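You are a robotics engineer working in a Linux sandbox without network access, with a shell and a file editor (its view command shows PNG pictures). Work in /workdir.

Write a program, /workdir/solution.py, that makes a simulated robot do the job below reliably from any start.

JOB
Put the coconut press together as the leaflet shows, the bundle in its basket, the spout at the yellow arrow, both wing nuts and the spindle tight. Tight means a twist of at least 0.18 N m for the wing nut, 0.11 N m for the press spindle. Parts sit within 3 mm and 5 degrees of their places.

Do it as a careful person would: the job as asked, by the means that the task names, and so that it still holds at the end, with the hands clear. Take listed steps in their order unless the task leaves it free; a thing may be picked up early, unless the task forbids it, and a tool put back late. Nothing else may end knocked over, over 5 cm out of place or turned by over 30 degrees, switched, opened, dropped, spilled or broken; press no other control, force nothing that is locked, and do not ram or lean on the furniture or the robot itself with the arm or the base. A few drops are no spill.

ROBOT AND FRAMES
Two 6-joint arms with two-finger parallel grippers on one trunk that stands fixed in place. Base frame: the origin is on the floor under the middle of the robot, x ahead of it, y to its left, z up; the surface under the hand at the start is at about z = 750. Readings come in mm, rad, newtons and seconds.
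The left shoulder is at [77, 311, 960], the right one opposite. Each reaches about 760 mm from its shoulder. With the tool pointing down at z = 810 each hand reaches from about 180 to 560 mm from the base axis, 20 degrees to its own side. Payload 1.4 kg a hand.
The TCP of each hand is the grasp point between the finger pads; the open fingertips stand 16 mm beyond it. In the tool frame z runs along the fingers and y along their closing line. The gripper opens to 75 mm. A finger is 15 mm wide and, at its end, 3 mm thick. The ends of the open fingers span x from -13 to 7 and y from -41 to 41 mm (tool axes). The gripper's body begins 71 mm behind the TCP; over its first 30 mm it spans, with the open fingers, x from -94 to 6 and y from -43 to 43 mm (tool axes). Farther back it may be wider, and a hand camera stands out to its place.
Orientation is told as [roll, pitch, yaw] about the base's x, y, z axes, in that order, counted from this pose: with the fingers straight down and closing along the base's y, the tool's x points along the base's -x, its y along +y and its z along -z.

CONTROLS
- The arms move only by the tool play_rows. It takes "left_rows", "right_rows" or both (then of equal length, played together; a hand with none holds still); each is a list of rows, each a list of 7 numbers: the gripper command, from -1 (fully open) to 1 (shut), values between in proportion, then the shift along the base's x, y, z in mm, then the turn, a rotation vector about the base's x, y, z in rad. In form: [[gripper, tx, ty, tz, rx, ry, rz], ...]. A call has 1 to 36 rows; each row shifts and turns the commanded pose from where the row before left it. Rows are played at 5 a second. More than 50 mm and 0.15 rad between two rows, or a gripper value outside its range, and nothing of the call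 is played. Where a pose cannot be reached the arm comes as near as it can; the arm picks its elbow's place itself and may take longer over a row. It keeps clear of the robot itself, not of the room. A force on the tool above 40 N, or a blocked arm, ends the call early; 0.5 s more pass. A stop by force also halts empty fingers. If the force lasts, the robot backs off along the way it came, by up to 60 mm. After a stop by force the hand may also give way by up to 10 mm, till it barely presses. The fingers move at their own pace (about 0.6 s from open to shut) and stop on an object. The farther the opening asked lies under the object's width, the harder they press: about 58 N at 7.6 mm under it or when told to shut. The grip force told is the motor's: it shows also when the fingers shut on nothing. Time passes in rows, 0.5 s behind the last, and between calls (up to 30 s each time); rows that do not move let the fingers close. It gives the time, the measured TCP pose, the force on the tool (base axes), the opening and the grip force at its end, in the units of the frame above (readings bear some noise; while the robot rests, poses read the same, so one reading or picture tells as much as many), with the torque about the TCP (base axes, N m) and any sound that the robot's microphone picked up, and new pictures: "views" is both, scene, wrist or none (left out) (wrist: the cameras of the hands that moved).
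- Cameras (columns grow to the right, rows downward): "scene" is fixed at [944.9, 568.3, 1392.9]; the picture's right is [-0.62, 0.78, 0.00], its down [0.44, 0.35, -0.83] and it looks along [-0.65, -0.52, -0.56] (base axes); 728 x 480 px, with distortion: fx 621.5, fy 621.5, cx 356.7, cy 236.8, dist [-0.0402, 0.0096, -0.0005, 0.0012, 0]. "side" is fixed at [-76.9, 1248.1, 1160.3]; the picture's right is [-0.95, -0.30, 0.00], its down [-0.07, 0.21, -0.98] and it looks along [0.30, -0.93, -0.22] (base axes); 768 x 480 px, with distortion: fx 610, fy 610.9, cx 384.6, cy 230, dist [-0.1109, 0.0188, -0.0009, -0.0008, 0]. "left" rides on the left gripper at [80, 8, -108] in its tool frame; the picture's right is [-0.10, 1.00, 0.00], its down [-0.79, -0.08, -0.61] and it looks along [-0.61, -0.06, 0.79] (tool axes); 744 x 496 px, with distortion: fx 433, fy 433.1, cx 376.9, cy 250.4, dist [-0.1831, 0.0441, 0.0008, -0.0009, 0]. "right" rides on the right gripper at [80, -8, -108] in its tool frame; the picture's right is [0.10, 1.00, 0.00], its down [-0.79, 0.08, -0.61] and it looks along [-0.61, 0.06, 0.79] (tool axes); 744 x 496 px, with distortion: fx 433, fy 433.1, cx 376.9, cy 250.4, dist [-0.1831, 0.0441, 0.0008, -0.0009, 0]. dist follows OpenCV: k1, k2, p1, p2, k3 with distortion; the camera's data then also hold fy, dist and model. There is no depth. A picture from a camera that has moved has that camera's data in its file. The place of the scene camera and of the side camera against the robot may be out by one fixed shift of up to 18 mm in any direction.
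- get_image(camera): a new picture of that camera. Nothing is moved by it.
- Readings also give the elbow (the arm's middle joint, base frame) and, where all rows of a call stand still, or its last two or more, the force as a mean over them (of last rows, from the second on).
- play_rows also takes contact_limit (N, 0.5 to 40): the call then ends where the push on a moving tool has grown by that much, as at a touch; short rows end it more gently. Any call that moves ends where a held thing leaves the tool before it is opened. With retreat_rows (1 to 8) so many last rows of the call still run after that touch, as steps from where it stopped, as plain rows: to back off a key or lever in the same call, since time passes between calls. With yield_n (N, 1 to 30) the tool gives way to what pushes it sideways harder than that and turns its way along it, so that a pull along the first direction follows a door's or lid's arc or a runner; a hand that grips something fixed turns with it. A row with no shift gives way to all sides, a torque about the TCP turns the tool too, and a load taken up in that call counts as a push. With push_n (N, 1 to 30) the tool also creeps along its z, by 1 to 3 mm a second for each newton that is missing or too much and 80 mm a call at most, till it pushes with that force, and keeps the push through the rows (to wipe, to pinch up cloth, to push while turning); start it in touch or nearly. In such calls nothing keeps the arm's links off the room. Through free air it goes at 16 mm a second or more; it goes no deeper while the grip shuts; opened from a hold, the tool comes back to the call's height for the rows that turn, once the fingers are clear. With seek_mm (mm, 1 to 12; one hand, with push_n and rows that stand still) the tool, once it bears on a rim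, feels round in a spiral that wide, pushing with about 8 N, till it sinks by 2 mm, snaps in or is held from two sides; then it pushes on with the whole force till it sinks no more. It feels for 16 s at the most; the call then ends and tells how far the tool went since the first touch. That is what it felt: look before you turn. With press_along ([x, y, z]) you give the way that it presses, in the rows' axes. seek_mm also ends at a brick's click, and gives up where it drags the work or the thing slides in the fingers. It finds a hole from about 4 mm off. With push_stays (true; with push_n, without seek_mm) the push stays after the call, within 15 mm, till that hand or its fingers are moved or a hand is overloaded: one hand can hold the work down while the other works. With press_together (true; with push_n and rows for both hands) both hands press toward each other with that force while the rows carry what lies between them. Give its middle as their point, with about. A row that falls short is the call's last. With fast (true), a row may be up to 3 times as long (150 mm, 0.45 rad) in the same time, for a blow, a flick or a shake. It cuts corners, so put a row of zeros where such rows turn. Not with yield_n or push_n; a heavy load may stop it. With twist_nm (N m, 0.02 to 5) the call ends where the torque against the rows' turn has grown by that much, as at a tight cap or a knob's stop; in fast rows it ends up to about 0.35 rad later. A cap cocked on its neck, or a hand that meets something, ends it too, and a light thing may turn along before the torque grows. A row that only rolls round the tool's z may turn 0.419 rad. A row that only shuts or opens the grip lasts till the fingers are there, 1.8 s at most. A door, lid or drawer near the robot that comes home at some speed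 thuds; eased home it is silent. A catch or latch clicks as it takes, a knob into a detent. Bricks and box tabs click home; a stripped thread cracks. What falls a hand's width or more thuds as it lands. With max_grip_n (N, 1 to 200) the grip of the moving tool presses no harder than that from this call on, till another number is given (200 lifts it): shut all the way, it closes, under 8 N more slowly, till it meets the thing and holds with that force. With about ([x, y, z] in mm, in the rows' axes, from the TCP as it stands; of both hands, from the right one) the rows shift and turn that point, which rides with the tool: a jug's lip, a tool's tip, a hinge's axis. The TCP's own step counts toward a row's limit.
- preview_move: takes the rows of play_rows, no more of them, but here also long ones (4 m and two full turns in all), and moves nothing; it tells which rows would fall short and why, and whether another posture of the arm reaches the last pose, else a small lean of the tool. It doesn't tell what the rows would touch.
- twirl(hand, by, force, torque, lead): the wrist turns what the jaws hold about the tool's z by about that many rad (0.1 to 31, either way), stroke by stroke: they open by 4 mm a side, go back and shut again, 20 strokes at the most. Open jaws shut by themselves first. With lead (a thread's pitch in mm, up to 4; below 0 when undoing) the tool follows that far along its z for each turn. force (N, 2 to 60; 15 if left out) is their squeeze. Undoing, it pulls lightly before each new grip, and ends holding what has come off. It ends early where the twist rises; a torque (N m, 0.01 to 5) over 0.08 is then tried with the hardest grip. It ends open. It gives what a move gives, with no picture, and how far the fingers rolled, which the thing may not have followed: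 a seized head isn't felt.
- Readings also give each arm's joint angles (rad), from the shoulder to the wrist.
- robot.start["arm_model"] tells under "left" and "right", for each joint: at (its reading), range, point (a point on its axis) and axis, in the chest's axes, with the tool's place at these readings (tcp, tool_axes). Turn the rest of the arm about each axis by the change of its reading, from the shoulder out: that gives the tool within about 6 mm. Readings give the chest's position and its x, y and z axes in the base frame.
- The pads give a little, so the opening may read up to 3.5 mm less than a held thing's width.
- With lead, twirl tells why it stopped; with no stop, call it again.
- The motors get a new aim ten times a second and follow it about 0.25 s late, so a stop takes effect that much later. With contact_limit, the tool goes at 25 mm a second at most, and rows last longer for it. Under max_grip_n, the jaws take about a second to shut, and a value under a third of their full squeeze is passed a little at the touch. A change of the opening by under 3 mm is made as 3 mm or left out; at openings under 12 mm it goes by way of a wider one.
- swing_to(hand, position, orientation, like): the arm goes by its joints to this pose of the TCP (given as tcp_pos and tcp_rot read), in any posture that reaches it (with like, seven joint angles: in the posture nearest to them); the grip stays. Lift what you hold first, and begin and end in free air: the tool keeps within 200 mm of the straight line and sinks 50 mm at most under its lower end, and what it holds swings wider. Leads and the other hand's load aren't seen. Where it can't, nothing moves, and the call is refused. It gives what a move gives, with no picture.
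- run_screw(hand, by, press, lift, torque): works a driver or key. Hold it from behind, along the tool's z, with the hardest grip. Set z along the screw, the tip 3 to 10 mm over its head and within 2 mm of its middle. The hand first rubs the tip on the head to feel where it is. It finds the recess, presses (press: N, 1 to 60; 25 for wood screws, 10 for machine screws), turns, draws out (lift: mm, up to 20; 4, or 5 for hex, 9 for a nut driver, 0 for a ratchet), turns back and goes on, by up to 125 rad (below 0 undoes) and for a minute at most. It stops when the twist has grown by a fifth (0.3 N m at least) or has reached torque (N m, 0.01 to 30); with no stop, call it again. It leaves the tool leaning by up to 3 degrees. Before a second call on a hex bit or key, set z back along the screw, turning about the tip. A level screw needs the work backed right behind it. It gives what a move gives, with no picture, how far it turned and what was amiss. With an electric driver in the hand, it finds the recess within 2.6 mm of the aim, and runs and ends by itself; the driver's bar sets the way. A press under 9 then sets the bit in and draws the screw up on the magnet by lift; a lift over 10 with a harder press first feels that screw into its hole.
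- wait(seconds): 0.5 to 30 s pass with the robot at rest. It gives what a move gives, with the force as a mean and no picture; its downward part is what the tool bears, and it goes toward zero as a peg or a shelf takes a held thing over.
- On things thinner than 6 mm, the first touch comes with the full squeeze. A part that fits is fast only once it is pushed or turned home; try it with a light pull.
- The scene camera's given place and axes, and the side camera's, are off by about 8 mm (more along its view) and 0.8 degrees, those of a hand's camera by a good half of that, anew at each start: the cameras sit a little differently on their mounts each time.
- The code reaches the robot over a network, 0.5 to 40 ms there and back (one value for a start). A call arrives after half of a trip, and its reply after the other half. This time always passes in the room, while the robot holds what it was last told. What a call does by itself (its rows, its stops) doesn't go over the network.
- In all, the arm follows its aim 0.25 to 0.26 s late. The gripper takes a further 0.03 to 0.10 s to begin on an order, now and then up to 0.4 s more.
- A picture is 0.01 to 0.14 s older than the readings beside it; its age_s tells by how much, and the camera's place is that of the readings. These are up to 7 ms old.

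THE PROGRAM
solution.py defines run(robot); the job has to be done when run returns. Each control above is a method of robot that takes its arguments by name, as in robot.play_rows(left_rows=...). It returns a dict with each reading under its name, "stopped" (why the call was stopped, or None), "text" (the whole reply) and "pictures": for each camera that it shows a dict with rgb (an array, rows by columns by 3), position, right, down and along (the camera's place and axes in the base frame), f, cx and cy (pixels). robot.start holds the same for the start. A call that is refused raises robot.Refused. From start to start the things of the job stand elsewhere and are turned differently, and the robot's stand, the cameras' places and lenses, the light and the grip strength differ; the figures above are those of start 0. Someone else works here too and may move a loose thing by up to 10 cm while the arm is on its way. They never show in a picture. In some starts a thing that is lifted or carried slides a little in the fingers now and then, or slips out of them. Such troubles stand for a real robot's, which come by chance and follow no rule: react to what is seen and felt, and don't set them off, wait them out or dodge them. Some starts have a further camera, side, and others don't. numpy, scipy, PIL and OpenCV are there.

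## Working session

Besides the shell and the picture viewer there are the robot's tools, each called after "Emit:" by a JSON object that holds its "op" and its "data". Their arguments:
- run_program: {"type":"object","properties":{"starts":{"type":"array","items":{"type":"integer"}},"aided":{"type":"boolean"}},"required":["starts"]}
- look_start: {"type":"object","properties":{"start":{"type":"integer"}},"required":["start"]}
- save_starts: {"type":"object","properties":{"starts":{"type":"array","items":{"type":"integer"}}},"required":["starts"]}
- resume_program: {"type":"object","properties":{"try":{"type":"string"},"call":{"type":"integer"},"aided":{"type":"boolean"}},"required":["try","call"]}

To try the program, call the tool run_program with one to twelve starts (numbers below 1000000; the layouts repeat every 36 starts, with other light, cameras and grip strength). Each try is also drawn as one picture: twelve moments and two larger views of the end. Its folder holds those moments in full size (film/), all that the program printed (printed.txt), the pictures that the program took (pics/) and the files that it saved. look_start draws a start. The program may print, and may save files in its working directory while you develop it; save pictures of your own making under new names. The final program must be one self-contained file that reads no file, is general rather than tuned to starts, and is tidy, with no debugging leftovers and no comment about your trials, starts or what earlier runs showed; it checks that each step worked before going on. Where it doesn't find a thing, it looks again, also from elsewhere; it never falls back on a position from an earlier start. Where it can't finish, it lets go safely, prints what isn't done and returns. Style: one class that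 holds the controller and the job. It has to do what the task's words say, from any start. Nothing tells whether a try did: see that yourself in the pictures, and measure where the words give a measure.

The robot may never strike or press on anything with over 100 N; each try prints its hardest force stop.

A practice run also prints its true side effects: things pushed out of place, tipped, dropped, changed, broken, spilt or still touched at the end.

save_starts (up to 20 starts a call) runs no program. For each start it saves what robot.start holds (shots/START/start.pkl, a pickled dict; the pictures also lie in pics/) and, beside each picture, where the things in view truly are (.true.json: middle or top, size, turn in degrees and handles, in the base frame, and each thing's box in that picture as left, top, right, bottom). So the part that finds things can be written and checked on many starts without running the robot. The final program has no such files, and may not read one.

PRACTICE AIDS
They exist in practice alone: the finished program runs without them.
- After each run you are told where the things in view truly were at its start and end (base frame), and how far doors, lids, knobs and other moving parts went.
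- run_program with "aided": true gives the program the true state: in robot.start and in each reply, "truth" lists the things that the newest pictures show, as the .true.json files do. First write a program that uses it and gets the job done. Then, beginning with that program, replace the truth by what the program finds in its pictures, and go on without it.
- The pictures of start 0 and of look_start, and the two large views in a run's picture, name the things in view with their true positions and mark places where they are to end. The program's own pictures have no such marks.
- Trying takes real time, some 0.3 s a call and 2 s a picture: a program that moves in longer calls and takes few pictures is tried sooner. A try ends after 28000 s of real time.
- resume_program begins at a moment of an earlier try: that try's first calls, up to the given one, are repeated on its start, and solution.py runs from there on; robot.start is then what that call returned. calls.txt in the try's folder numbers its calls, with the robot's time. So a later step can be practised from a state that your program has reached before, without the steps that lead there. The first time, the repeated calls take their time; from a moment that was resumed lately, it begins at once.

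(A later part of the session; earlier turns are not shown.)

Emit:
{"op": "run_program", "data": {"starts": [190,191,192,193,194,195,196,197,198,199,200,201]}}

```text
start 190: the program ran to its end; ended at 2005 s after 1251 calls; force stops 0; side effects: none; picture: runs/055_start190/film.png
truly, at the start (base frame, mm): press base middle [482.0, -29.0, 830.0], turned -15.0 degrees; spouted drip pan middle [579.0, 242.0, 770.0], turned 62.0 degrees; punched press basket middle [397.0, 217.0, 795.0], turned -60.0 degrees; grated coconut bundle middle [408.0, 368.0, 784.0], turned 113.0 degrees; pressing plate middle [531.0, 397.0, 783.0], turned -83.0 degrees; spacer tube middle [615.0, -227.0, 815.0], turned -90.0 degrees; spacer tube middle [615.0, -287.0, 815.0], turned -90.0 degrees; cross beam middle [436.0, -342.0, 770.0], turned -94.0 degrees; wing nut middle [342.0, -280.0, 760.0], turned 85.0 degrees; wing nut middle [378.0, -366.0, 770.0], turned -106.0 degrees; press spindle middle [590.0, -427.0, 769.0], turned 71.0 degrees; coconut press parts board middle [526.0, 314.0, 754.0], turned -83.0 degrees; coconut press parts board middle [525.0, -311.0, 769.0], turned -90.0 degrees
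truly, at the end (base frame, mm): press base middle [482.0, -29.0, 830.0], turned -15.0 degrees; spouted drip pan middle [478.0, -41.0, 777.0], turned -14.0 degrees; punched press basket middle [482.0, -30.0, 806.0], turned -74.0 degrees; grated coconut bundle middle [480.0, -29.0, 800.0], turned -19.0 degrees; pressing plate middle [481.0, -29.0, 851.0], turned 170.0 degrees; spacer tube middle [400.0, -7.0, 822.0], turned -49.0 degrees; spacer tube middle [564.0, -51.0, 822.0], turned -161.0 degrees; cross beam middle [482.0, -29.0, 891.0], turned 165.0 degrees; wing nut middle [399.0, -8.0, 909.0], turned -153.0 degrees; wing nut middle [564.0, -51.0, 909.0], turned -98.0 degrees; press spindle middle [482.0, -29.0, 919.0], turned 105.0 degrees; coconut press parts board middle [526.0, 314.0, 754.0], turned -83.0 degrees; coconut press parts board middle [525.0, -311.0, 769.0], turned -90.0 degrees
The press is together and tight.

start 191: the program ran to its end; ended at 1372 s after 800 calls; force stops 0; side effects: none; picture: runs/055_start191/film.png
truly, at the start (base frame, mm): press base middle [367.0, -18.0, 830.0], turned 77.0 degrees; spouted drip pan middle [451.0, 297.0, 770.0], turned -157.0 degrees; punched press basket middle [269.0, 271.0, 795.0], turned -77.0 degrees; grated coconut bundle middle [239.0, 412.0, 784.0], turned 161.0 degrees; pressing plate middle [393.0, 414.0, 783.0], turned -87.0 degrees; spacer tube middle [459.0, -264.0, 815.0], turned -86.0 degrees; spacer tube middle [463.0, -323.0, 815.0], turned -86.0 degrees; cross beam middle [352.0, -410.0, 770.0], turned 97.0 degrees; wing nut middle [237.0, -349.0, 770.0], turned 164.0 degrees; wing nut middle [267.0, -449.0, 770.0], turned 152.0 degrees; press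 spindle middle [518.0, -420.0, 768.0], turned -7.0 degrees; coconut press parts board middle [383.0, 331.0, 754.0], turned -87.0 degrees; coconut press parts board middle [375.0, -354.0, 769.0], turned -86.0 degrees; coconut press leaflet middle [700.0, 54.0, 883.0], turned -80.0 degrees
truly, at the end (base frame, mm): press base middle [367.0, -18.0, 830.0], turned 77.0 degrees; spouted drip pan middle [380.0, -20.0, 777.0], turned 76.0 degrees; punched press basket middle [368.0, -18.0, 806.0], turned -98.0 degrees; grated coconut bundle middle [368.0, -17.0, 800.0], turned -21.0 degrees; pressing plate middle [368.0, -20.0, 851.0], turned -110.0 degrees; spacer tube middle [387.0, 65.0, 822.0], turned 8.0 degrees; spacer tube middle [348.0, -101.0, 822.0], turned 1.0 degrees; cross beam middle [367.0, -18.0, 891.0], turned -103.0 degrees; wing nut middle [387.0, 65.0, 909.0], turned -35.0 degrees; wing nut middle [348.0, -101.0, 909.0], turned 85.0 degrees; press spindle middle [367.0, -18.0, 919.0], turned 107.0 degrees; coconut press parts board middle [375.0, -355.0, 769.0], turned -86.0 degrees; coconut press parts board middle [383.0, 331.0, 754.0], turned -87.0 degrees
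The press is together and tight.

start 192: the program ran to its end; ended at 1248 s after 713 calls; force stops 0; side effects: none; picture: runs/055_start192/film.png
truly, at the start (base frame, mm): press base middle [298.0, -60.0, 830.0], turned -136.0 degrees; spouted drip pan middle [426.0, 250.0, 770.0], turned -153.0 degrees; punched press basket middle [279.0, 206.0, 795.0], turned -83.0 degrees; grated coconut bundle middle [234.0, 367.0, 784.0], turned -89.0 degrees; pressing plate middle [361.0, 364.0, 783.0], turned -83.0 degrees; spacer tube middle [423.0, -288.0, 815.0], turned -93.0 degrees; spacer tube middle [420.0, -348.0, 815.0], turned -93.0 degrees; cross beam middle [281.0, -250.0, 770.0], turned -15.0 degrees; wing nut middle [206.0, -351.0, 770.0], turned -122.0 degrees; wing nut middle [232.0, -506.0, 766.0], turned 76.0 degrees; press spindle middle [411.0, -385.0, 769.0], turned -91.0 degrees; coconut press parts board middle [356.0, 280.0, 754.0], turned -83.0 degrees; coconut press parts board middle [329.0, -367.0, 769.0], turned -93.0 degrees; coconut press leaflet middle [644.0, -126.0, 883.0], turned -97.0 degrees
truly, at the end (base frame, mm): press base middle [298.0, -60.0, 830.0], turned -136.0 degrees; spouted drip pan middle [289.0, -51.0, 777.0], turned -136.0 degrees; punched press basket middle [297.0, -60.0, 806.0], turned 36.0 degrees; grated coconut bundle middle [297.0, -62.0, 800.0], turned -75.0 degrees; pressing plate middle [296.0, -60.0, 851.0], turned -157.0 degrees; spacer tube middle [360.0, -1.0, 822.0], turned -96.0 degrees; spacer tube middle [236.0, -119.0, 822.0], turned -144.0 degrees; cross beam middle [298.0, -61.0, 891.0], turned 44.0 degrees; wing nut middle [236.0, -119.0, 909.0], turned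 174.0 degrees; wing nut middle [359.0, -2.0, 909.0], turned 172.0 degrees; press spindle middle [298.0, -61.0, 919.0], turned 74.0 degrees; coconut press parts board middle [329.0, -367.0, 769.0], turned -93.0 degrees; coconut press parts board middle [356.0, 281.0, 754.0], turned -83.0 degrees
The press is together and tight.

start 193: the program ran to its end; ended at 1779 s after 1104 calls; force stops 0; side effects: none; picture: runs/055_start193/film.png
truly, at the start (base frame, mm): press base middle [441.0, 58.0, 830.0], turned -37.0 degrees; spouted drip pan middle [436.0, 320.0, 770.0], turned -159.0 degrees; punched press basket middle [222.0, 237.0, 793.0], turned -164.0 degrees; grated coconut bundle middle [234.0, 434.0, 784.0], turned -171.0 degrees; pressing plate middle [384.0, 440.0, 783.0], turned -89.0 degrees; spacer tube middle [470.0, -167.0, 815.0], turned -95.0 degrees; spacer tube middle [465.0, -226.0, 815.0], turned -95.0 degrees; cross beam middle [358.0, -242.0, 770.0], turned -95.0 degrees; wing nut middle [247.0, -196.0, 770.0], turned -47.0 degrees; wing nut middle [268.0, -353.0, 770.0], turned 29.0 degrees; press spindle middle [525.0, -383.0, 766.0], turned -155.0 degrees; coconut press parts board middle [373.0, -243.0, 769.0], turned -95.0 degrees; coconut press parts board middle [370.0, 357.0, 754.0], turned -89.0 degrees; coconut press leaflet middle [697.0, 0.0, 883.0], turned -86.0 degrees
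truly, at the end (base frame, mm): press base middle [441.0, 58.0, 830.0], turned -37.0 degrees; spouted drip pan middle [434.0, 47.0, 777.0], turned -37.0 degrees; punched press basket middle [442.0, 58.0, 806.0], turned -53.0 degrees; grated coconut bundle middle [441.0, 58.0, 800.0], turned -133.0 degrees; pressing plate middle [442.0, 59.0, 851.0], turned -65.0 degrees; spacer tube middle [373.0, 109.0, 822.0], turned 8.0 degrees; spacer tube middle [509.0, 7.0, 822.0], turned 158.0 degrees; cross beam middle [441.0, 59.0, 891.0], turned -37.0 degrees; wing nut middle [373.0, 109.0, 909.0], turned -27.0 degrees; wing nut middle [509.0, 7.0, 909.0], turned -57.0 degrees; press spindle middle [441.0, 59.0, 919.0], turned 174.0 degrees; coconut press parts board middle [370.0, 357.0, 754.0], turned -89.0 degrees; coconut press parts board middle [373.0, -243.0, 769.0], turned -95.0 degrees
The press is together and tight.

start 194: the program ran to its end; ended at 1384 s after 816 calls; force stops 0; side effects: none; picture: runs/055_start194/film.png
truly, at the start (base frame, mm): press base middle [358.0, 46.0, 830.0], turned -36.0 degrees; spouted drip pan middle [436.0, 305.0, 770.0], turned -17.0 degrees; punched press basket middle [239.0, 259.0, 795.0], turned -89.0 degrees; grated coconut bundle middle [276.0, 480.0, 784.0], turned 121.0 degrees; pressing plate middle [405.0, 474.0, 783.0], turned 100.0 degrees; spacer tube middle [456.0, -197.0, 815.0], turned -87.0 degrees; spacer tube middle [459.0, -256.0, 815.0], turned -87.0 degrees; cross beam middle [356.0, -287.0, 770.0], turned -87.0 degrees; wing nut middle [414.0, -309.0, 770.0], turned -21.0 degrees; wing nut middle [258.0, -395.0, 770.0], turned 88.0 degrees; press spindle middle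 [517.0, -373.0, 768.0], turned -14.0 degrees; coconut press parts board middle [371.0, -286.0, 769.0], turned -87.0 degrees; coconut press parts board middle [363.0, 346.0, 754.0], turned -90.0 degrees; coconut press leaflet middle [695.0, 35.0, 883.0], turned -92.0 degrees
truly, at the end (base frame, mm): press base middle [358.0, 46.0, 830.0], turned -36.0 degrees; spouted drip pan middle [350.0, 36.0, 777.0], turned -36.0 degrees; punched press basket middle [357.0, 45.0, 806.0], turned -31.0 degrees; grated coconut bundle middle [358.0, 46.0, 800.0], turned -77.0 degrees; pressing plate middle [358.0, 46.0, 851.0], turned -17.0 degrees; spacer tube middle [427.0, -4.0, 822.0], turned -147.0 degrees; spacer tube middle [290.0, 96.0, 822.0], turned 44.0 degrees; cross beam middle [359.0, 46.0, 891.0], turned -36.0 degrees; wing nut middle [427.0, -4.0, 909.0], turned -119.0 degrees; wing nut middle [290.0, 96.0, 909.0], turned -117.0 degrees; press spindle middle [359.0, 46.0, 919.0], turned 113.0 degrees; coconut press parts board middle [363.0, 346.0, 754.0], turned -90.0 degrees; coconut press parts board middle [371.0, -286.0, 769.0], turned -87.0 degrees
The press is together and tight.

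start 195: the program ran to its end; ended at 1338 s after 785 calls; force stops 0; side effects: none; picture: runs/055_start195/film.png
truly, at the start (base frame, mm): press base middle [444.0, 123.0, 830.0], turned -5.0 degrees; spouted drip pan middle [572.0, 325.0, 770.0], turned -164.0 degrees; punched press basket middle [389.0, 376.0, 795.0], turned 54.0 degrees; grated coconut bundle middle [387.0, 524.0, 781.0], turned -122.0 degrees; pressing plate middle [530.0, 448.0, 783.0], turned -94.0 degrees; spacer tube middle [541.0, -80.0, 815.0], turned -92.0 degrees; spacer tube middle [538.0, -140.0, 815.0], turned -92.0 degrees; cross beam middle [432.0, -161.0, 770.0], turned -92.0 degrees; wing nut middle [313.0, -126.0, 770.0], turned 75.0 degrees; wing nut middle [377.0, -159.0, 770.0], turned 51.0 degrees; press spindle middle [554.0, -290.0, 768.0], turned 9.0 degrees; coconut press parts board middle [447.0, -161.0, 769.0], turned -92.0 degrees; coconut press parts board middle [509.0, 367.0, 754.0], turned -94.0 degrees
truly, at the end (base frame, mm): press base middle [444.0, 123.0, 830.0], turned -5.0 degrees; spouted drip pan middle [444.0, 111.0, 777.0], turned -5.0 degrees; punched press basket middle [444.0, 123.0, 806.0], turned -84.0 degrees; grated coconut bundle middle [444.0, 122.0, 800.0], turned -165.0 degrees; pressing plate middle [444.0, 124.0, 851.0], turned -117.0 degrees; spacer tube middle [529.0, 115.0, 822.0], turned -84.0 degrees; spacer tube middle [360.0, 131.0, 822.0], turned -54.0 degrees; cross beam middle [444.0, 123.0, 891.0], turned -6.0 degrees; wing nut middle [359.0, 131.0, 909.0], turned 125.0 degrees; wing nut middle [529.0, 115.0, 909.0], turned 29.0 degrees; press spindle middle [444.0, 123.0, 919.0], turned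 145.0 degrees; coconut press parts board middle [509.0, 367.0, 754.0], turned -94.0 degrees; coconut press parts board middle [447.0, -161.0, 769.0], turned -92.0 degrees
The press is together and tight.

start 196: the program ran to its end; ended at 1328 s after 727 calls; force stops 0; side effects: none; picture: runs/055_start196/film.png
truly, at the start (base frame, mm): press base middle [402.0, -311.0, 830.0], turned 141.0 degrees; spouted drip pan middle [629.0, -136.0, 770.0], turned 155.0 degrees; punched press basket middle [455.0, -59.0, 795.0], turned -117.0 degrees; grated coconut bundle middle [576.0, 146.0, 781.0], turned 6.0 degrees; pressing plate middle [726.0, 28.0, 782.0], turned -38.0 degrees; spacer tube middle [312.0, -469.0, 815.0], turned -133.0 degrees; spacer tube middle [271.0, -512.0, 815.0], turned -133.0 degrees; cross beam middle [120.0, -608.0, 767.0], turned -42.0 degrees; wing nut middle [202.0, -505.0, 770.0], turned -84.0 degrees; press spindle middle [202.0, -578.0, 799.0], turned -43.0 degrees; coconut press parts board middle [188.0, -468.0, 769.0], turned -133.0 degrees; coconut press leaflet middle [562.0, -548.0, 883.0], turned -141.0 degrees
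truly, at the end (base frame, mm): press base middle [402.0, -311.0, 830.0], turned 141.0 degrees; spouted drip pan middle [410.0, -302.0, 777.0], turned 141.0 degrees; punched press basket middle [402.0, -312.0, 806.0], turned 120.0 degrees; grated coconut bundle middle [401.0, -311.0, 800.0], turned -143.0 degrees; pressing plate middle [404.0, -312.0, 851.0], turned -35.0 degrees; spacer tube middle [337.0, -257.0, 822.0], turned -165.0 degrees; spacer tube middle [468.0, -365.0, 822.0], turned -145.0 degrees; cross beam middle [403.0, -312.0, 891.0], turned -40.0 degrees; wing nut middle [336.0, -257.0, 909.0], turned 150.0 degrees; wing nut middle [468.0, -365.0, 909.0], turned 89.0 degrees; press spindle middle [403.0, -312.0, 919.0], turned -9.0 degrees; coconut press parts board middle [188.0, -468.0, 769.0], turned -133.0 degrees; coconut press leaflet middle [562.0, -548.0, 883.0], turned -141.0 degrees
The press is together and tight.

start 197: the program ran to its end; ended at 1219 s after 701 calls; force stops 0; side effects: none; picture: runs/055_start197/film.png
truly, at the start (base frame, mm): press base middle [326.0, 103.0, 830.0], turned -74.0 degrees; spouted drip pan middle [515.0, 290.0, 770.0], turned 180.0 degrees; punched press basket middle [236.0, 320.0, 795.0], turned -107.0 degrees; grated coconut bundle middle [275.0, 493.0, 784.0], turned -156.0 degrees; pressing plate middle [431.0, 465.0, 783.0], turned -84.0 degrees; spacer tube middle [476.0, -107.0, 815.0], turned -94.0 degrees; spacer tube middle [472.0, -166.0, 815.0], turned -94.0 degrees; cross beam middle [406.0, -281.0, 770.0], turned 85.0 degrees; wing nut middle [328.0, -179.0, 770.0], turned 60.0 degrees; wing nut middle [297.0, -275.0, 770.0], turned 26.0 degrees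; press spindle middle [529.0, -214.0, 767.0], turned -85.0 degrees; coconut press parts board middle [375.0, 387.0, 754.0], turned -90.0 degrees; coconut press parts board middle [380.0, -184.0, 769.0], turned -94.0 degrees
truly, at the end (base frame, mm): press base middle [326.0, 103.0, 830.0], turned -74.0 degrees; spouted drip pan middle [313.0, 100.0, 777.0], turned -73.0 degrees; punched press basket middle [325.0, 103.0, 806.0], turned -75.0 degrees; grated coconut bundle middle [325.0, 103.0, 800.0], turned -136.0 degrees; pressing plate middle [326.0, 102.0, 851.0], turned -32.0 degrees; spacer tube middle [302.0, 185.0, 822.0], turned -84.0 degrees; spacer tube middle [350.0, 22.0, 822.0], turned -29.0 degrees; cross beam middle [326.0, 103.0, 891.0], turned 106.0 degrees; wing nut middle [302.0, 185.0, 909.0], turned 175.0 degrees; wing nut middle [349.0, 21.0, 909.0], turned 86.0 degrees; press spindle middle [326.0, 103.0, 919.0], turned 76.0 degrees; coconut press parts board middle [375.0, 387.0, 754.0], turned -90.0 degrees; coconut press parts board middle [380.0, -184.0, 769.0], turned -94.0 degrees
The press is together and tight.

start 198: the program ran to its end; ended at 1334 s after 780 calls; force stops 0; side effects: none; picture: runs/055_start198/film.png
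truly, at the start (base frame, mm): press base middle [465.0, 44.0, 830.0], turned 0.0 degrees; spouted drip pan middle [588.0, 244.0, 770.0], turned 0.0 degrees; punched press basket middle [368.0, 271.0, 795.0], turned 66.0 degrees; grated coconut bundle middle [320.0, 441.0, 781.0], turned 27.0 degrees; pressing plate middle [505.0, 456.0, 783.0], turned -96.0 degrees; spacer tube middle [582.0, -222.0, 815.0], turned -94.0 degrees; spacer tube middle [577.0, -281.0, 815.0], turned -94.0 degrees; cross beam middle [441.0, -230.0, 770.0], turned 176.0 degrees; wing nut middle [372.0, -174.0, 770.0], turned 23.0 degrees; wing nut middle [411.0, -362.0, 770.0], turned -132.0 degrees; press spindle middle [500.0, -395.0, 769.0], turned 72.0 degrees; coconut press parts board middle [485.0, -300.0, 769.0], turned -94.0 degrees; coconut press parts board middle [482.0, 375.0, 754.0], turned -96.0 degrees
truly, at the end (base frame, mm): press base middle [465.0, 44.0, 830.0], turned 0.0 degrees; spouted drip pan middle [464.0, 31.0, 777.0], turned 0.0 degrees; punched press basket middle [464.0, 43.0, 806.0], turned -22.0 degrees; grated coconut bundle middle [465.0, 43.0, 800.0], turned -79.0 degrees; pressing plate middle [464.0, 43.0, 851.0], turned -117.0 degrees; spacer tube middle [380.0, 44.0, 822.0], turned -21.0 degrees; spacer tube middle [550.0, 44.0, 822.0], turned -40.0 degrees; cross beam middle [465.0, 43.0, 891.0], turned -180.0 degrees; wing nut middle [380.0, 44.0, 909.0], turned -78.0 degrees; wing nut middle [550.0, 43.0, 909.0], turned -83.0 degrees; press spindle middle [465.0, 43.0, 919.0], turned 149.0 degrees; coconut press parts board middle [482.0, 375.0, 754.0], turned -96.0 degrees; coconut press parts board middle [485.0, -300.0, 769.0], turned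 -94.0 degrees
The press is together and tight.

start 199: the program ran to its end; ended at 1471 s after 887 calls; force stops 0; side effects: none; picture: runs/055_start199/film.png
truly, at the start (base frame, mm): press base middle [541.0, -59.0, 830.0], turned -176.0 degrees; spouted drip pan middle [551.0, 248.0, 770.0], turned -154.0 degrees; punched press basket middle [356.0, 127.0, 793.0], turned -15.0 degrees; grated coconut bundle middle [365.0, 297.0, 784.0], turned -30.0 degrees; pressing plate middle [489.0, 362.0, 783.0], turned -84.0 degrees; spacer tube middle [577.0, -283.0, 815.0], turned -101.0 degrees; spacer tube middle [566.0, -342.0, 815.0], turned -101.0 degrees; cross beam middle [480.0, -494.0, 769.0], turned -178.0 degrees; wing nut middle [348.0, -255.0, 770.0], turned -8.0 degrees; wing nut middle [354.0, -392.0, 770.0], turned 101.0 degrees; press spindle middle [451.0, -390.0, 769.0], turned -19.0 degrees; coconut press parts board middle [482.0, 279.0, 754.0], turned -84.0 degrees; coconut press parts board middle [473.0, -349.0, 769.0], turned -101.0 degrees
truly, at the end (base frame, mm): press base middle [484.0, -62.0, 830.0], turned -171.0 degrees; spouted drip pan middle [483.0, -49.0, 777.0], turned -170.0 degrees; punched press basket middle [486.0, -61.0, 806.0], turned 2.0 degrees; grated coconut bundle middle [484.0, -61.0, 800.0], turned -59.0 degrees; pressing plate middle [485.0, -62.0, 851.0], turned 167.0 degrees; spacer tube middle [569.0, -49.0, 822.0], turned -146.0 degrees; spacer tube middle [401.0, -75.0, 822.0], turned -48.0 degrees; cross beam middle [484.0, -62.0, 891.0], turned -171.0 degrees; wing nut middle [568.0, -49.0, 909.0], turned -72.0 degrees; wing nut middle [400.0, -75.0, 909.0], turned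 79.0 degrees; press spindle middle [484.0, -62.0, 919.0], turned 129.0 degrees; coconut press parts board middle [473.0, -349.0, 769.0], turned -101.0 degrees; coconut press parts board middle [482.0, 279.0, 754.0], turned -84.0 degrees
The press is together and tight.

start 200: the program ran to its end; ended at 1581 s after 925 calls; force stops 0; side effects: none; picture: runs/055_start200/film.png
truly, at the start (base frame, mm): press base middle [475.0, 87.0, 830.0], turned -90.0 degrees; spouted drip pan middle [530.0, 292.0, 770.0], turned -88.0 degrees; punched press basket middle [285.0, 355.0, 795.0], turned -115.0 degrees; grated coconut bundle middle [324.0, 507.0, 784.0], turned 13.0 degrees; pressing plate middle [464.0, 523.0, 783.0], turned 20.0 degrees; spacer tube middle [521.0, -148.0, 815.0], turned -92.0 degrees; spacer tube middle [518.0, -208.0, 815.0], turned -92.0 degrees; cross beam middle [419.0, -155.0, 770.0], turned -87.0 degrees; wing nut middle [255.0, -137.0, 760.0], turned -105.0 degrees; wing nut middle [353.0, -306.0, 770.0], turned -135.0 degrees; press spindle middle [597.0, -263.0, 761.0], turned -176.0 degrees; coconut press parts board middle [428.0, -229.0, 769.0], turned -92.0 degrees; coconut press parts board middle [425.0, 403.0, 754.0], turned -87.0 degrees
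truly, at the end (base frame, mm): press base middle [475.0, 87.0, 830.0], turned -90.0 degrees; spouted drip pan middle [463.0, 86.0, 777.0], turned -89.0 degrees; punched press basket middle [475.0, 87.0, 806.0], turned -77.0 degrees; grated coconut bundle middle [474.0, 87.0, 800.0], turned 142.0 degrees; pressing plate middle [475.0, 87.0, 851.0], turned 94.0 degrees; spacer tube middle [475.0, 172.0, 822.0], turned -40.0 degrees; spacer tube middle [476.0, 2.0, 822.0], turned -102.0 degrees; cross beam middle [475.0, 87.0, 891.0], turned -90.0 degrees; wing nut middle [475.0, 172.0, 909.0], turned 99.0 degrees; wing nut middle [475.0, 2.0, 909.0], turned -113.0 degrees; press spindle middle [475.0, 87.0, 919.0], turned 119.0 degrees; coconut press parts board middle [425.0, 403.0, 754.0], turned -87.0 degrees; coconut press parts board middle [428.0, -229.0, 769.0], turned -92.0 degrees
The press is together and tight.

start 201: the program ran to its end; ended at 1460 s after 884 calls; force stops 0; side effects: none; picture: runs/055_start201/film.png
truly, at the start (base frame, mm): press base middle [477.0, 37.0, 830.0], turned -11.0 degrees; spouted drip pan middle [541.0, 225.0, 770.0], turned -101.0 degrees; punched press basket middle [360.0, 208.0, 793.0], turned 73.0 degrees; grated coconut bundle middle [350.0, 380.0, 784.0], turned -133.0 degrees; pressing plate middle [575.0, 477.0, 782.0], turned -35.0 degrees; spacer tube middle [555.0, -191.0, 815.0], turned -90.0 degrees; spacer tube middle [554.0, -251.0, 815.0], turned -90.0 degrees; cross beam middle [509.0, -212.0, 770.0], turned 92.0 degrees; wing nut middle [350.0, -256.0, 770.0], turned -29.0 degrees; wing nut middle [354.0, -400.0, 770.0], turned -82.0 degrees; press spindle middle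 [599.0, -346.0, 769.0], turned -7.0 degrees; coconut press parts board middle [490.0, 335.0, 754.0], turned -93.0 degrees; coconut press parts board middle [464.0, -275.0, 769.0], turned -90.0 degrees
truly, at the end (base frame, mm): press base middle [477.0, 37.0, 830.0], turned -11.0 degrees; spouted drip pan middle [474.0, 25.0, 777.0], turned -13.0 degrees; punched press basket middle [477.0, 37.0, 806.0], turned -155.0 degrees; grated coconut bundle middle [477.0, 36.0, 800.0], turned -158.0 degrees; pressing plate middle [478.0, 36.0, 851.0], turned -92.0 degrees; spacer tube middle [561.0, 19.0, 822.0], turned -71.0 degrees; spacer tube middle [394.0, 54.0, 822.0], turned -69.0 degrees; cross beam middle [478.0, 36.0, 891.0], turned -11.0 degrees; wing nut middle [561.0, 20.0, 909.0], turned -93.0 degrees; wing nut middle [394.0, 54.0, 909.0], turned -92.0 degrees; press spindle middle [478.0, 36.0, 919.0], turned 109.0 degrees; coconut press parts board middle [490.0, 335.0, 754.0], turned -93.0 degrees; coconut press parts board middle [464.0, -275.0, 769.0], turned -90.0 degrees
The press is together and tight.
```

```bash
cd /workdir; cmp solution.py tmp/solution_055.py && cmp solution.py runs/055_start201/solution.py && echo "final file = tested file"; cat tools/pm.py; ls runs/055_start190/pics | head -4; ls runs/055_start190/pics | wc -l; cat $(ls runs/055_start190/pics/*.json | tail -1) | head -c 600; echo; for r in runs/055_*; do echo $r $(cut -d' ' -f4- $r/calls.txt | sort | uniq -c | tr '\n' ' '); done
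python3 - <<'EOF'
import glob,cv2,numpy as np
ims=[]
for r in sorted(glob.glob('/workdir/runs/055_*')):
    im=cv2.resize(cv2.imread(sorted(glob.glob(r+'/film/*.png'))[-1]),(440,290));cv2.putText(im,r[-3:],(5,22),0,.7,(0,255,255),2);ims.append(im)
cv2.imwrite('/workdir/tmp/ends055.png',np.vstack([np.hstack(ims[i:i+4]) for i in (0,4,8)]))
EOF
```

```text
final file = tested file
from PIL import Image, ImageDraw
import glob,json,sys
d=glob.glob('/workdir/runs/%s_start%s'%tuple(sys.argv[1:3]))[0];a,b=map(float,sys.argv[3:5])
f=sorted([x for x in glob.glob(d+'/pics/*.png') if '/000_' not in x],key=lambda f:int(f.split('/')[-1].split('_')[0]))
calls=[l.split() for l in open(d+'/calls.txt') if 'get_image' in l]
sel=[(x,c) for x,c in zip(f,calls) if a<=float(c[1])<=b][::int(sys.argv[6]) if len(sys.argv)>6 else 1]
n=5 if len(sel)<=20 else 7
W=1860//n;H=W*2//3
out=Image.new('RGB',(W*n,H*((len(sel)+n-1)//n)))
for i,(x,c) in enumerate(sel):
    im=Image.open(x).convert('RGB').resize((W,H)); ImageDraw.Draw(im).text((4,4),x.split('/')[-1][:-4]+' call '+c[0]+' t'+c[1],fill='red')
    out.paste(im,((i%n)*W,(i//n)*H))
out.save('/workdir/tmp/'+sys.argv[5]+'.png');print(len(sel))
000_left.json
000_left.png
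000_right.json
000_right.png
684
{"position": [369.5, -126.3, 1009.3], "right": [-0.9691, 0.2454, 0.0282], "down": [0.1296, 0.4077, 0.9038], "along": [0.2102, 0.8795, -0.4268], "f": 433.0, "cx": 376.9, "cy": 250.4, "fy": 433.1, "dist": [-0.1831, 0.0441, 0.0008, -0.0009, 0], "model": "radial", "age_s": 0.049}
runs/055_start190 338 get_image 913 play_rows
runs/055_start191 213 get_image 587 play_rows
runs/055_start192 210 get_image 503 play_rows
runs/055_start193 316 get_image 788 play_rows
runs/055_start194 229 get_image 587 play_rows
runs/055_start195 213 get_image 572 play_rows
runs/055_start196 214 get_image 513 play_rows
runs/055_start197 195 get_image 506 play_rows
runs/055_start198 211 get_image 569 play_rows
runs/055_start199 232 get_image 655 play_rows
runs/055_start200 248 get_image 677 play_rows
runs/055_start201 230 get_image 654 play_rows
```

View /workdir/tmp/ends055.png

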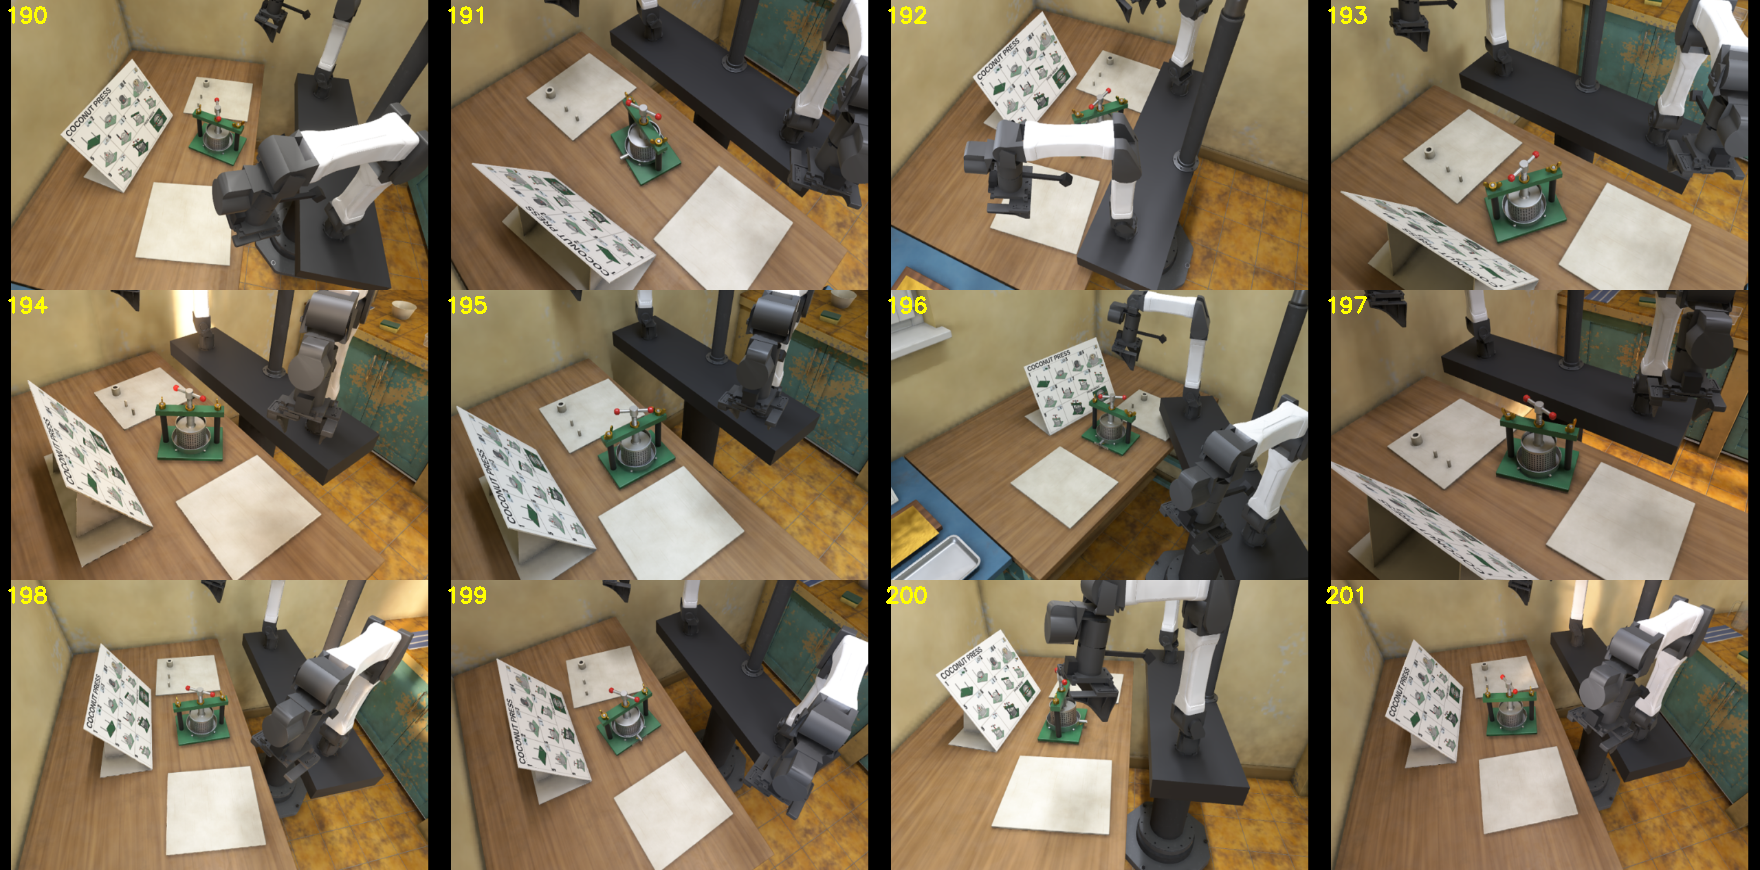

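View /workdir/runs/055_start190/film.png

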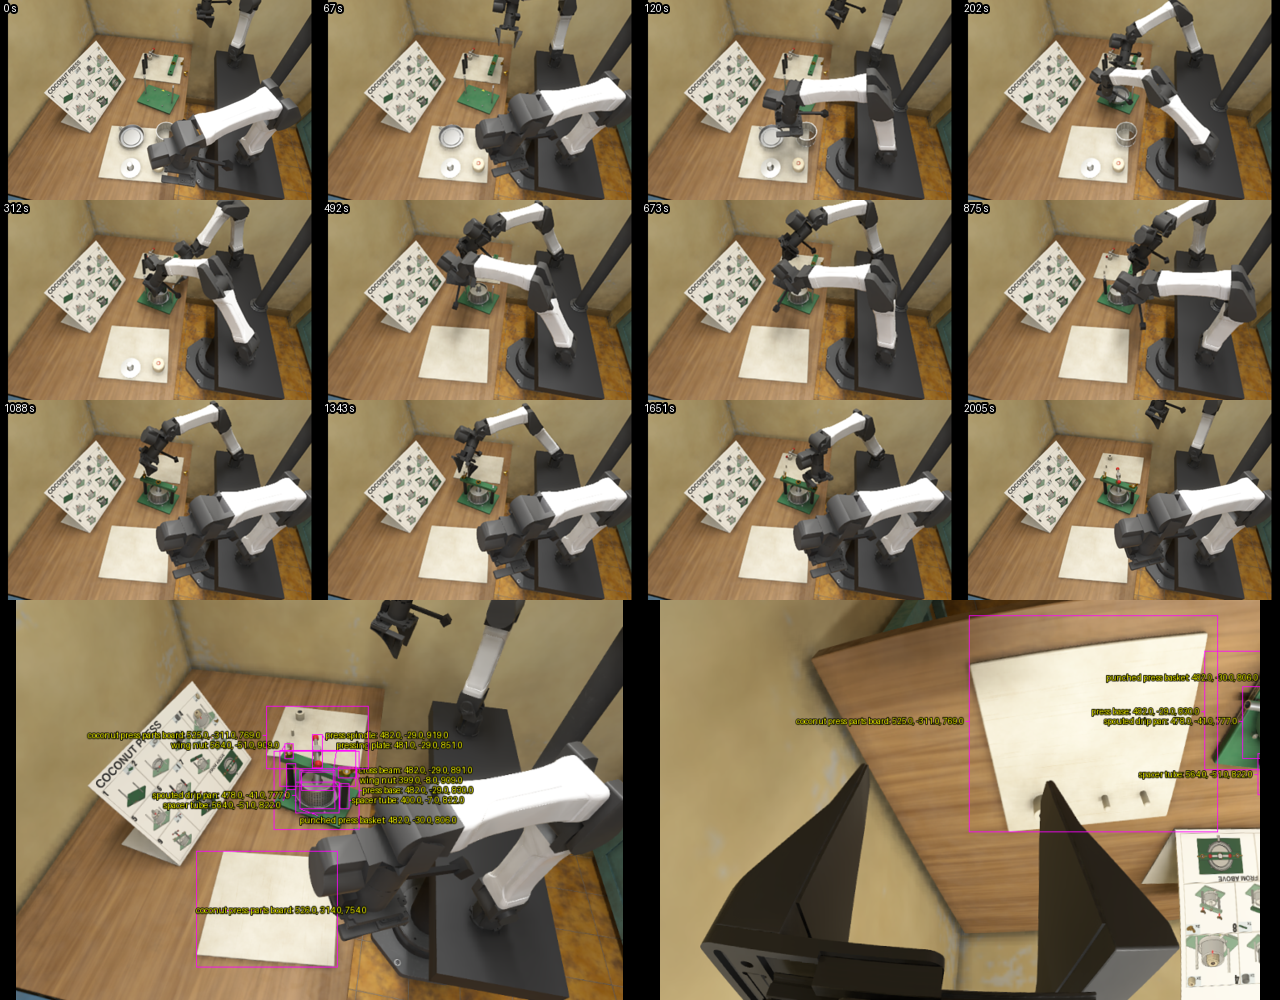

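View /workdir/runs/055_start193/film.png

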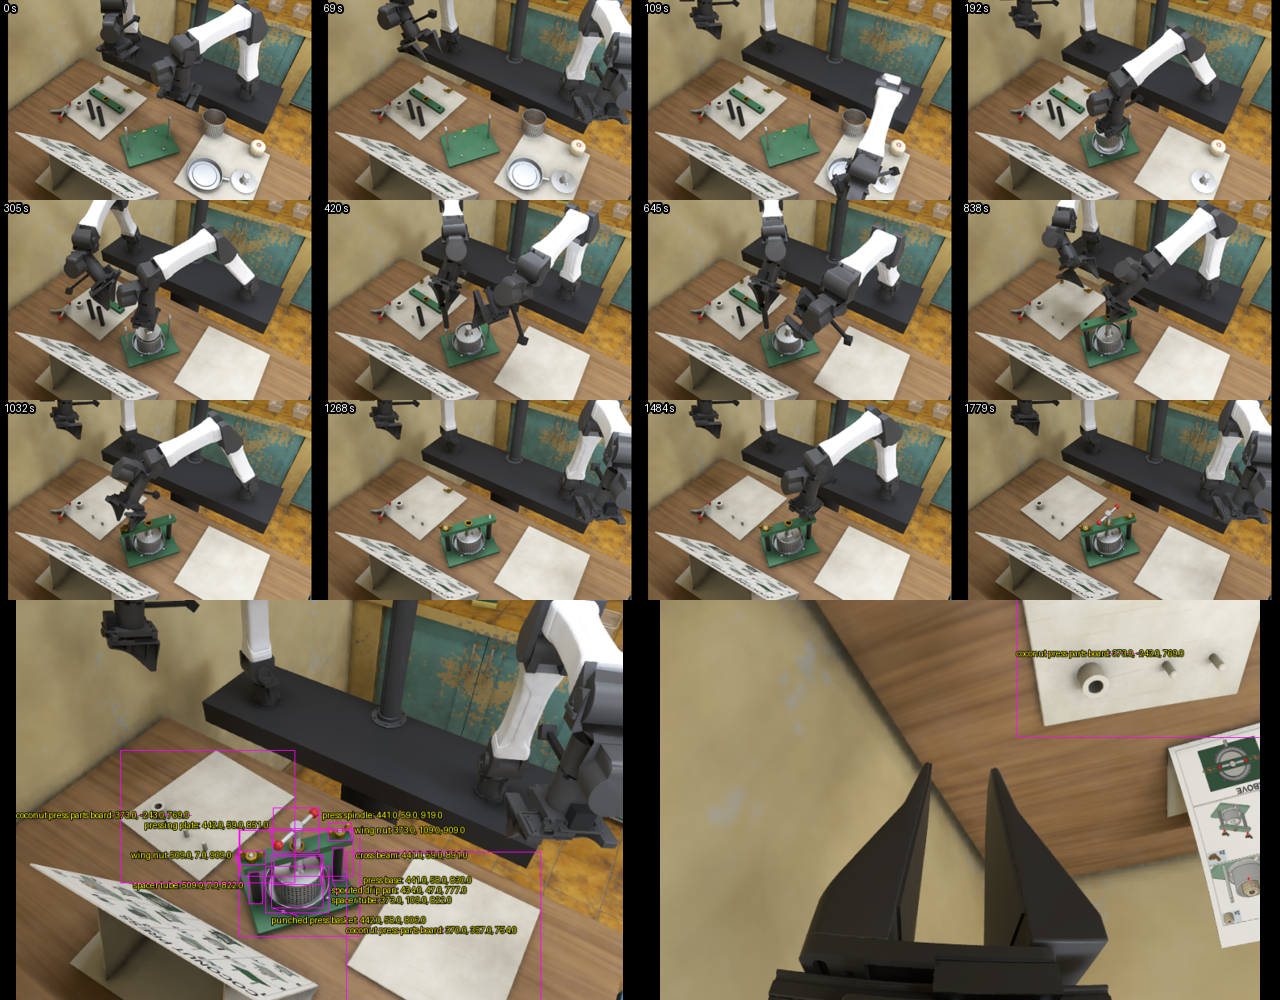

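```bash
cd /workdir && cmp solution.py tmp/solution_055.py && echo identical && python3 -m py_compile solution.py && echo compiles && wc -l solution.py && grep -nE "^class |^def |^import |^from " solution.py; grep -nE "truth|[^_.a-z]open\(|imwrite|imread|pickle|np\.load|np\.save" solution.py || echo "no file access or truth use"
```

```text
identical
compiles
1953 solution.py
1:from contextlib import suppress
2:from itertools import accumulate, product
3:from types import SimpleNamespace as Record
5:import cv2
6:import numpy as np
7:from scipy.linalg import block_diag
8:from scipy.spatial import ConvexHull
9:from scipy.spatial.transform import Rotation
17:def unit(v):
21:def turn(vector):
25:def turn_of(matrix):
29:def pose(at=(0, 0, 0), axes=np.eye(3)):
36:def spun(vector):
40:def inverse(T):
44:def carry(T, points):
50:def nudged(T, step):
55:def step_between(A, B):
59:def turn_onto(a, b):
64:def wrapped(angle):
68:def yaw_of(T):
72:def lean_of(T):
76:def lever(arm):
81:def raised(T, height):
85:def about_z(angles):
89:def circle(count):
93:def between(knots, where):
100:def drum(radius, low, high, paint, bore=0., top=None, at=np.eye(4)):
108:def ball(radius, middle, paint):
113:def hull(corners, paint, rounding=0.):
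123:def block(xs, ys, zs, paint, rounding=0.):
127:def telltale(solid):
133:def distance(solid, points):
148:def first_hit(solid, eye, rays):
171:def along_lines(lines, spacing):
180:def along_circle(radius, z, spacing):
186:def contour(solid, eye, spacing):
208:def thinned(points, spacing):
212:def shape(solids, **more):
221:def cast(bodies, eye, rays):
236:def clearance(bodies, points, radii=0., most=30.):
254:def to_pixels(lens, points):
265:def to_rays(lens, pixels):
273:def lens_of(picture):
278:def told_pose(picture):
283:def sample(image, pixels):
292:def ramp(value, low, high):
296:def paint_share(paint, rgb):
312:def prepare(picture, arm):
324:def in_picture(view, pixels, margin=3):
328:def project_edges(view, camera, T, points, tangents):
341:def subset(record, chosen):
345:def edge_candidates(view, edges, reach):
377:def match_edges(view, edges, spread, mean=np.zeros(6), reach=None):
430:def visible_edges(view, camera, T, body, others=(), most=400):
470:def fit_shape(view, camera, T, body, spread, others=()):
502:def finger(side):
512:def hand_bodies(tool, opening):
516:def finger_edges(view, mount, opening):
528:def hand_balls(opening):
560:def shoulder(side):
564:def joint_axes(side):
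568:def link_poses(side, q):
578:def tool_pose(side, q):
582:def posture(side, T):
600:def leeway(q):
605:def arm_statics(side, q):
615:def told_tool(reply, hand):
628:def part(solids, ways=1, mass=0., holds=(), leans=((0, 0),), freedom=np.ones(6), rough=.15, creases=.5, match=.36,
641:def columns(rows, names):
645:def grips_of(body):
666:def about_pads(vector):
670:def slanted(grips, slant):
675:def distrust(body, grip):
737:def guides_of(body):
742:def threaded(body, pitch, opening, catch, holds):
761:def job_step(name, x, z, hovers, within, slack=(2.5, 2.5), lean=.07, drop=0., tight=0., torque=0.):
789:def poise(body, T):
794:def has_fallen(body, T):
798:def sketches_of(body, view):
812:def chart(view, camera, blinds):
832:def search(view, camera, maps, body, dice, count=12000):
885:def sigmas(shift, rotation):
901:class PressJob:
1952:def run(robot):
no file access or truth use
```

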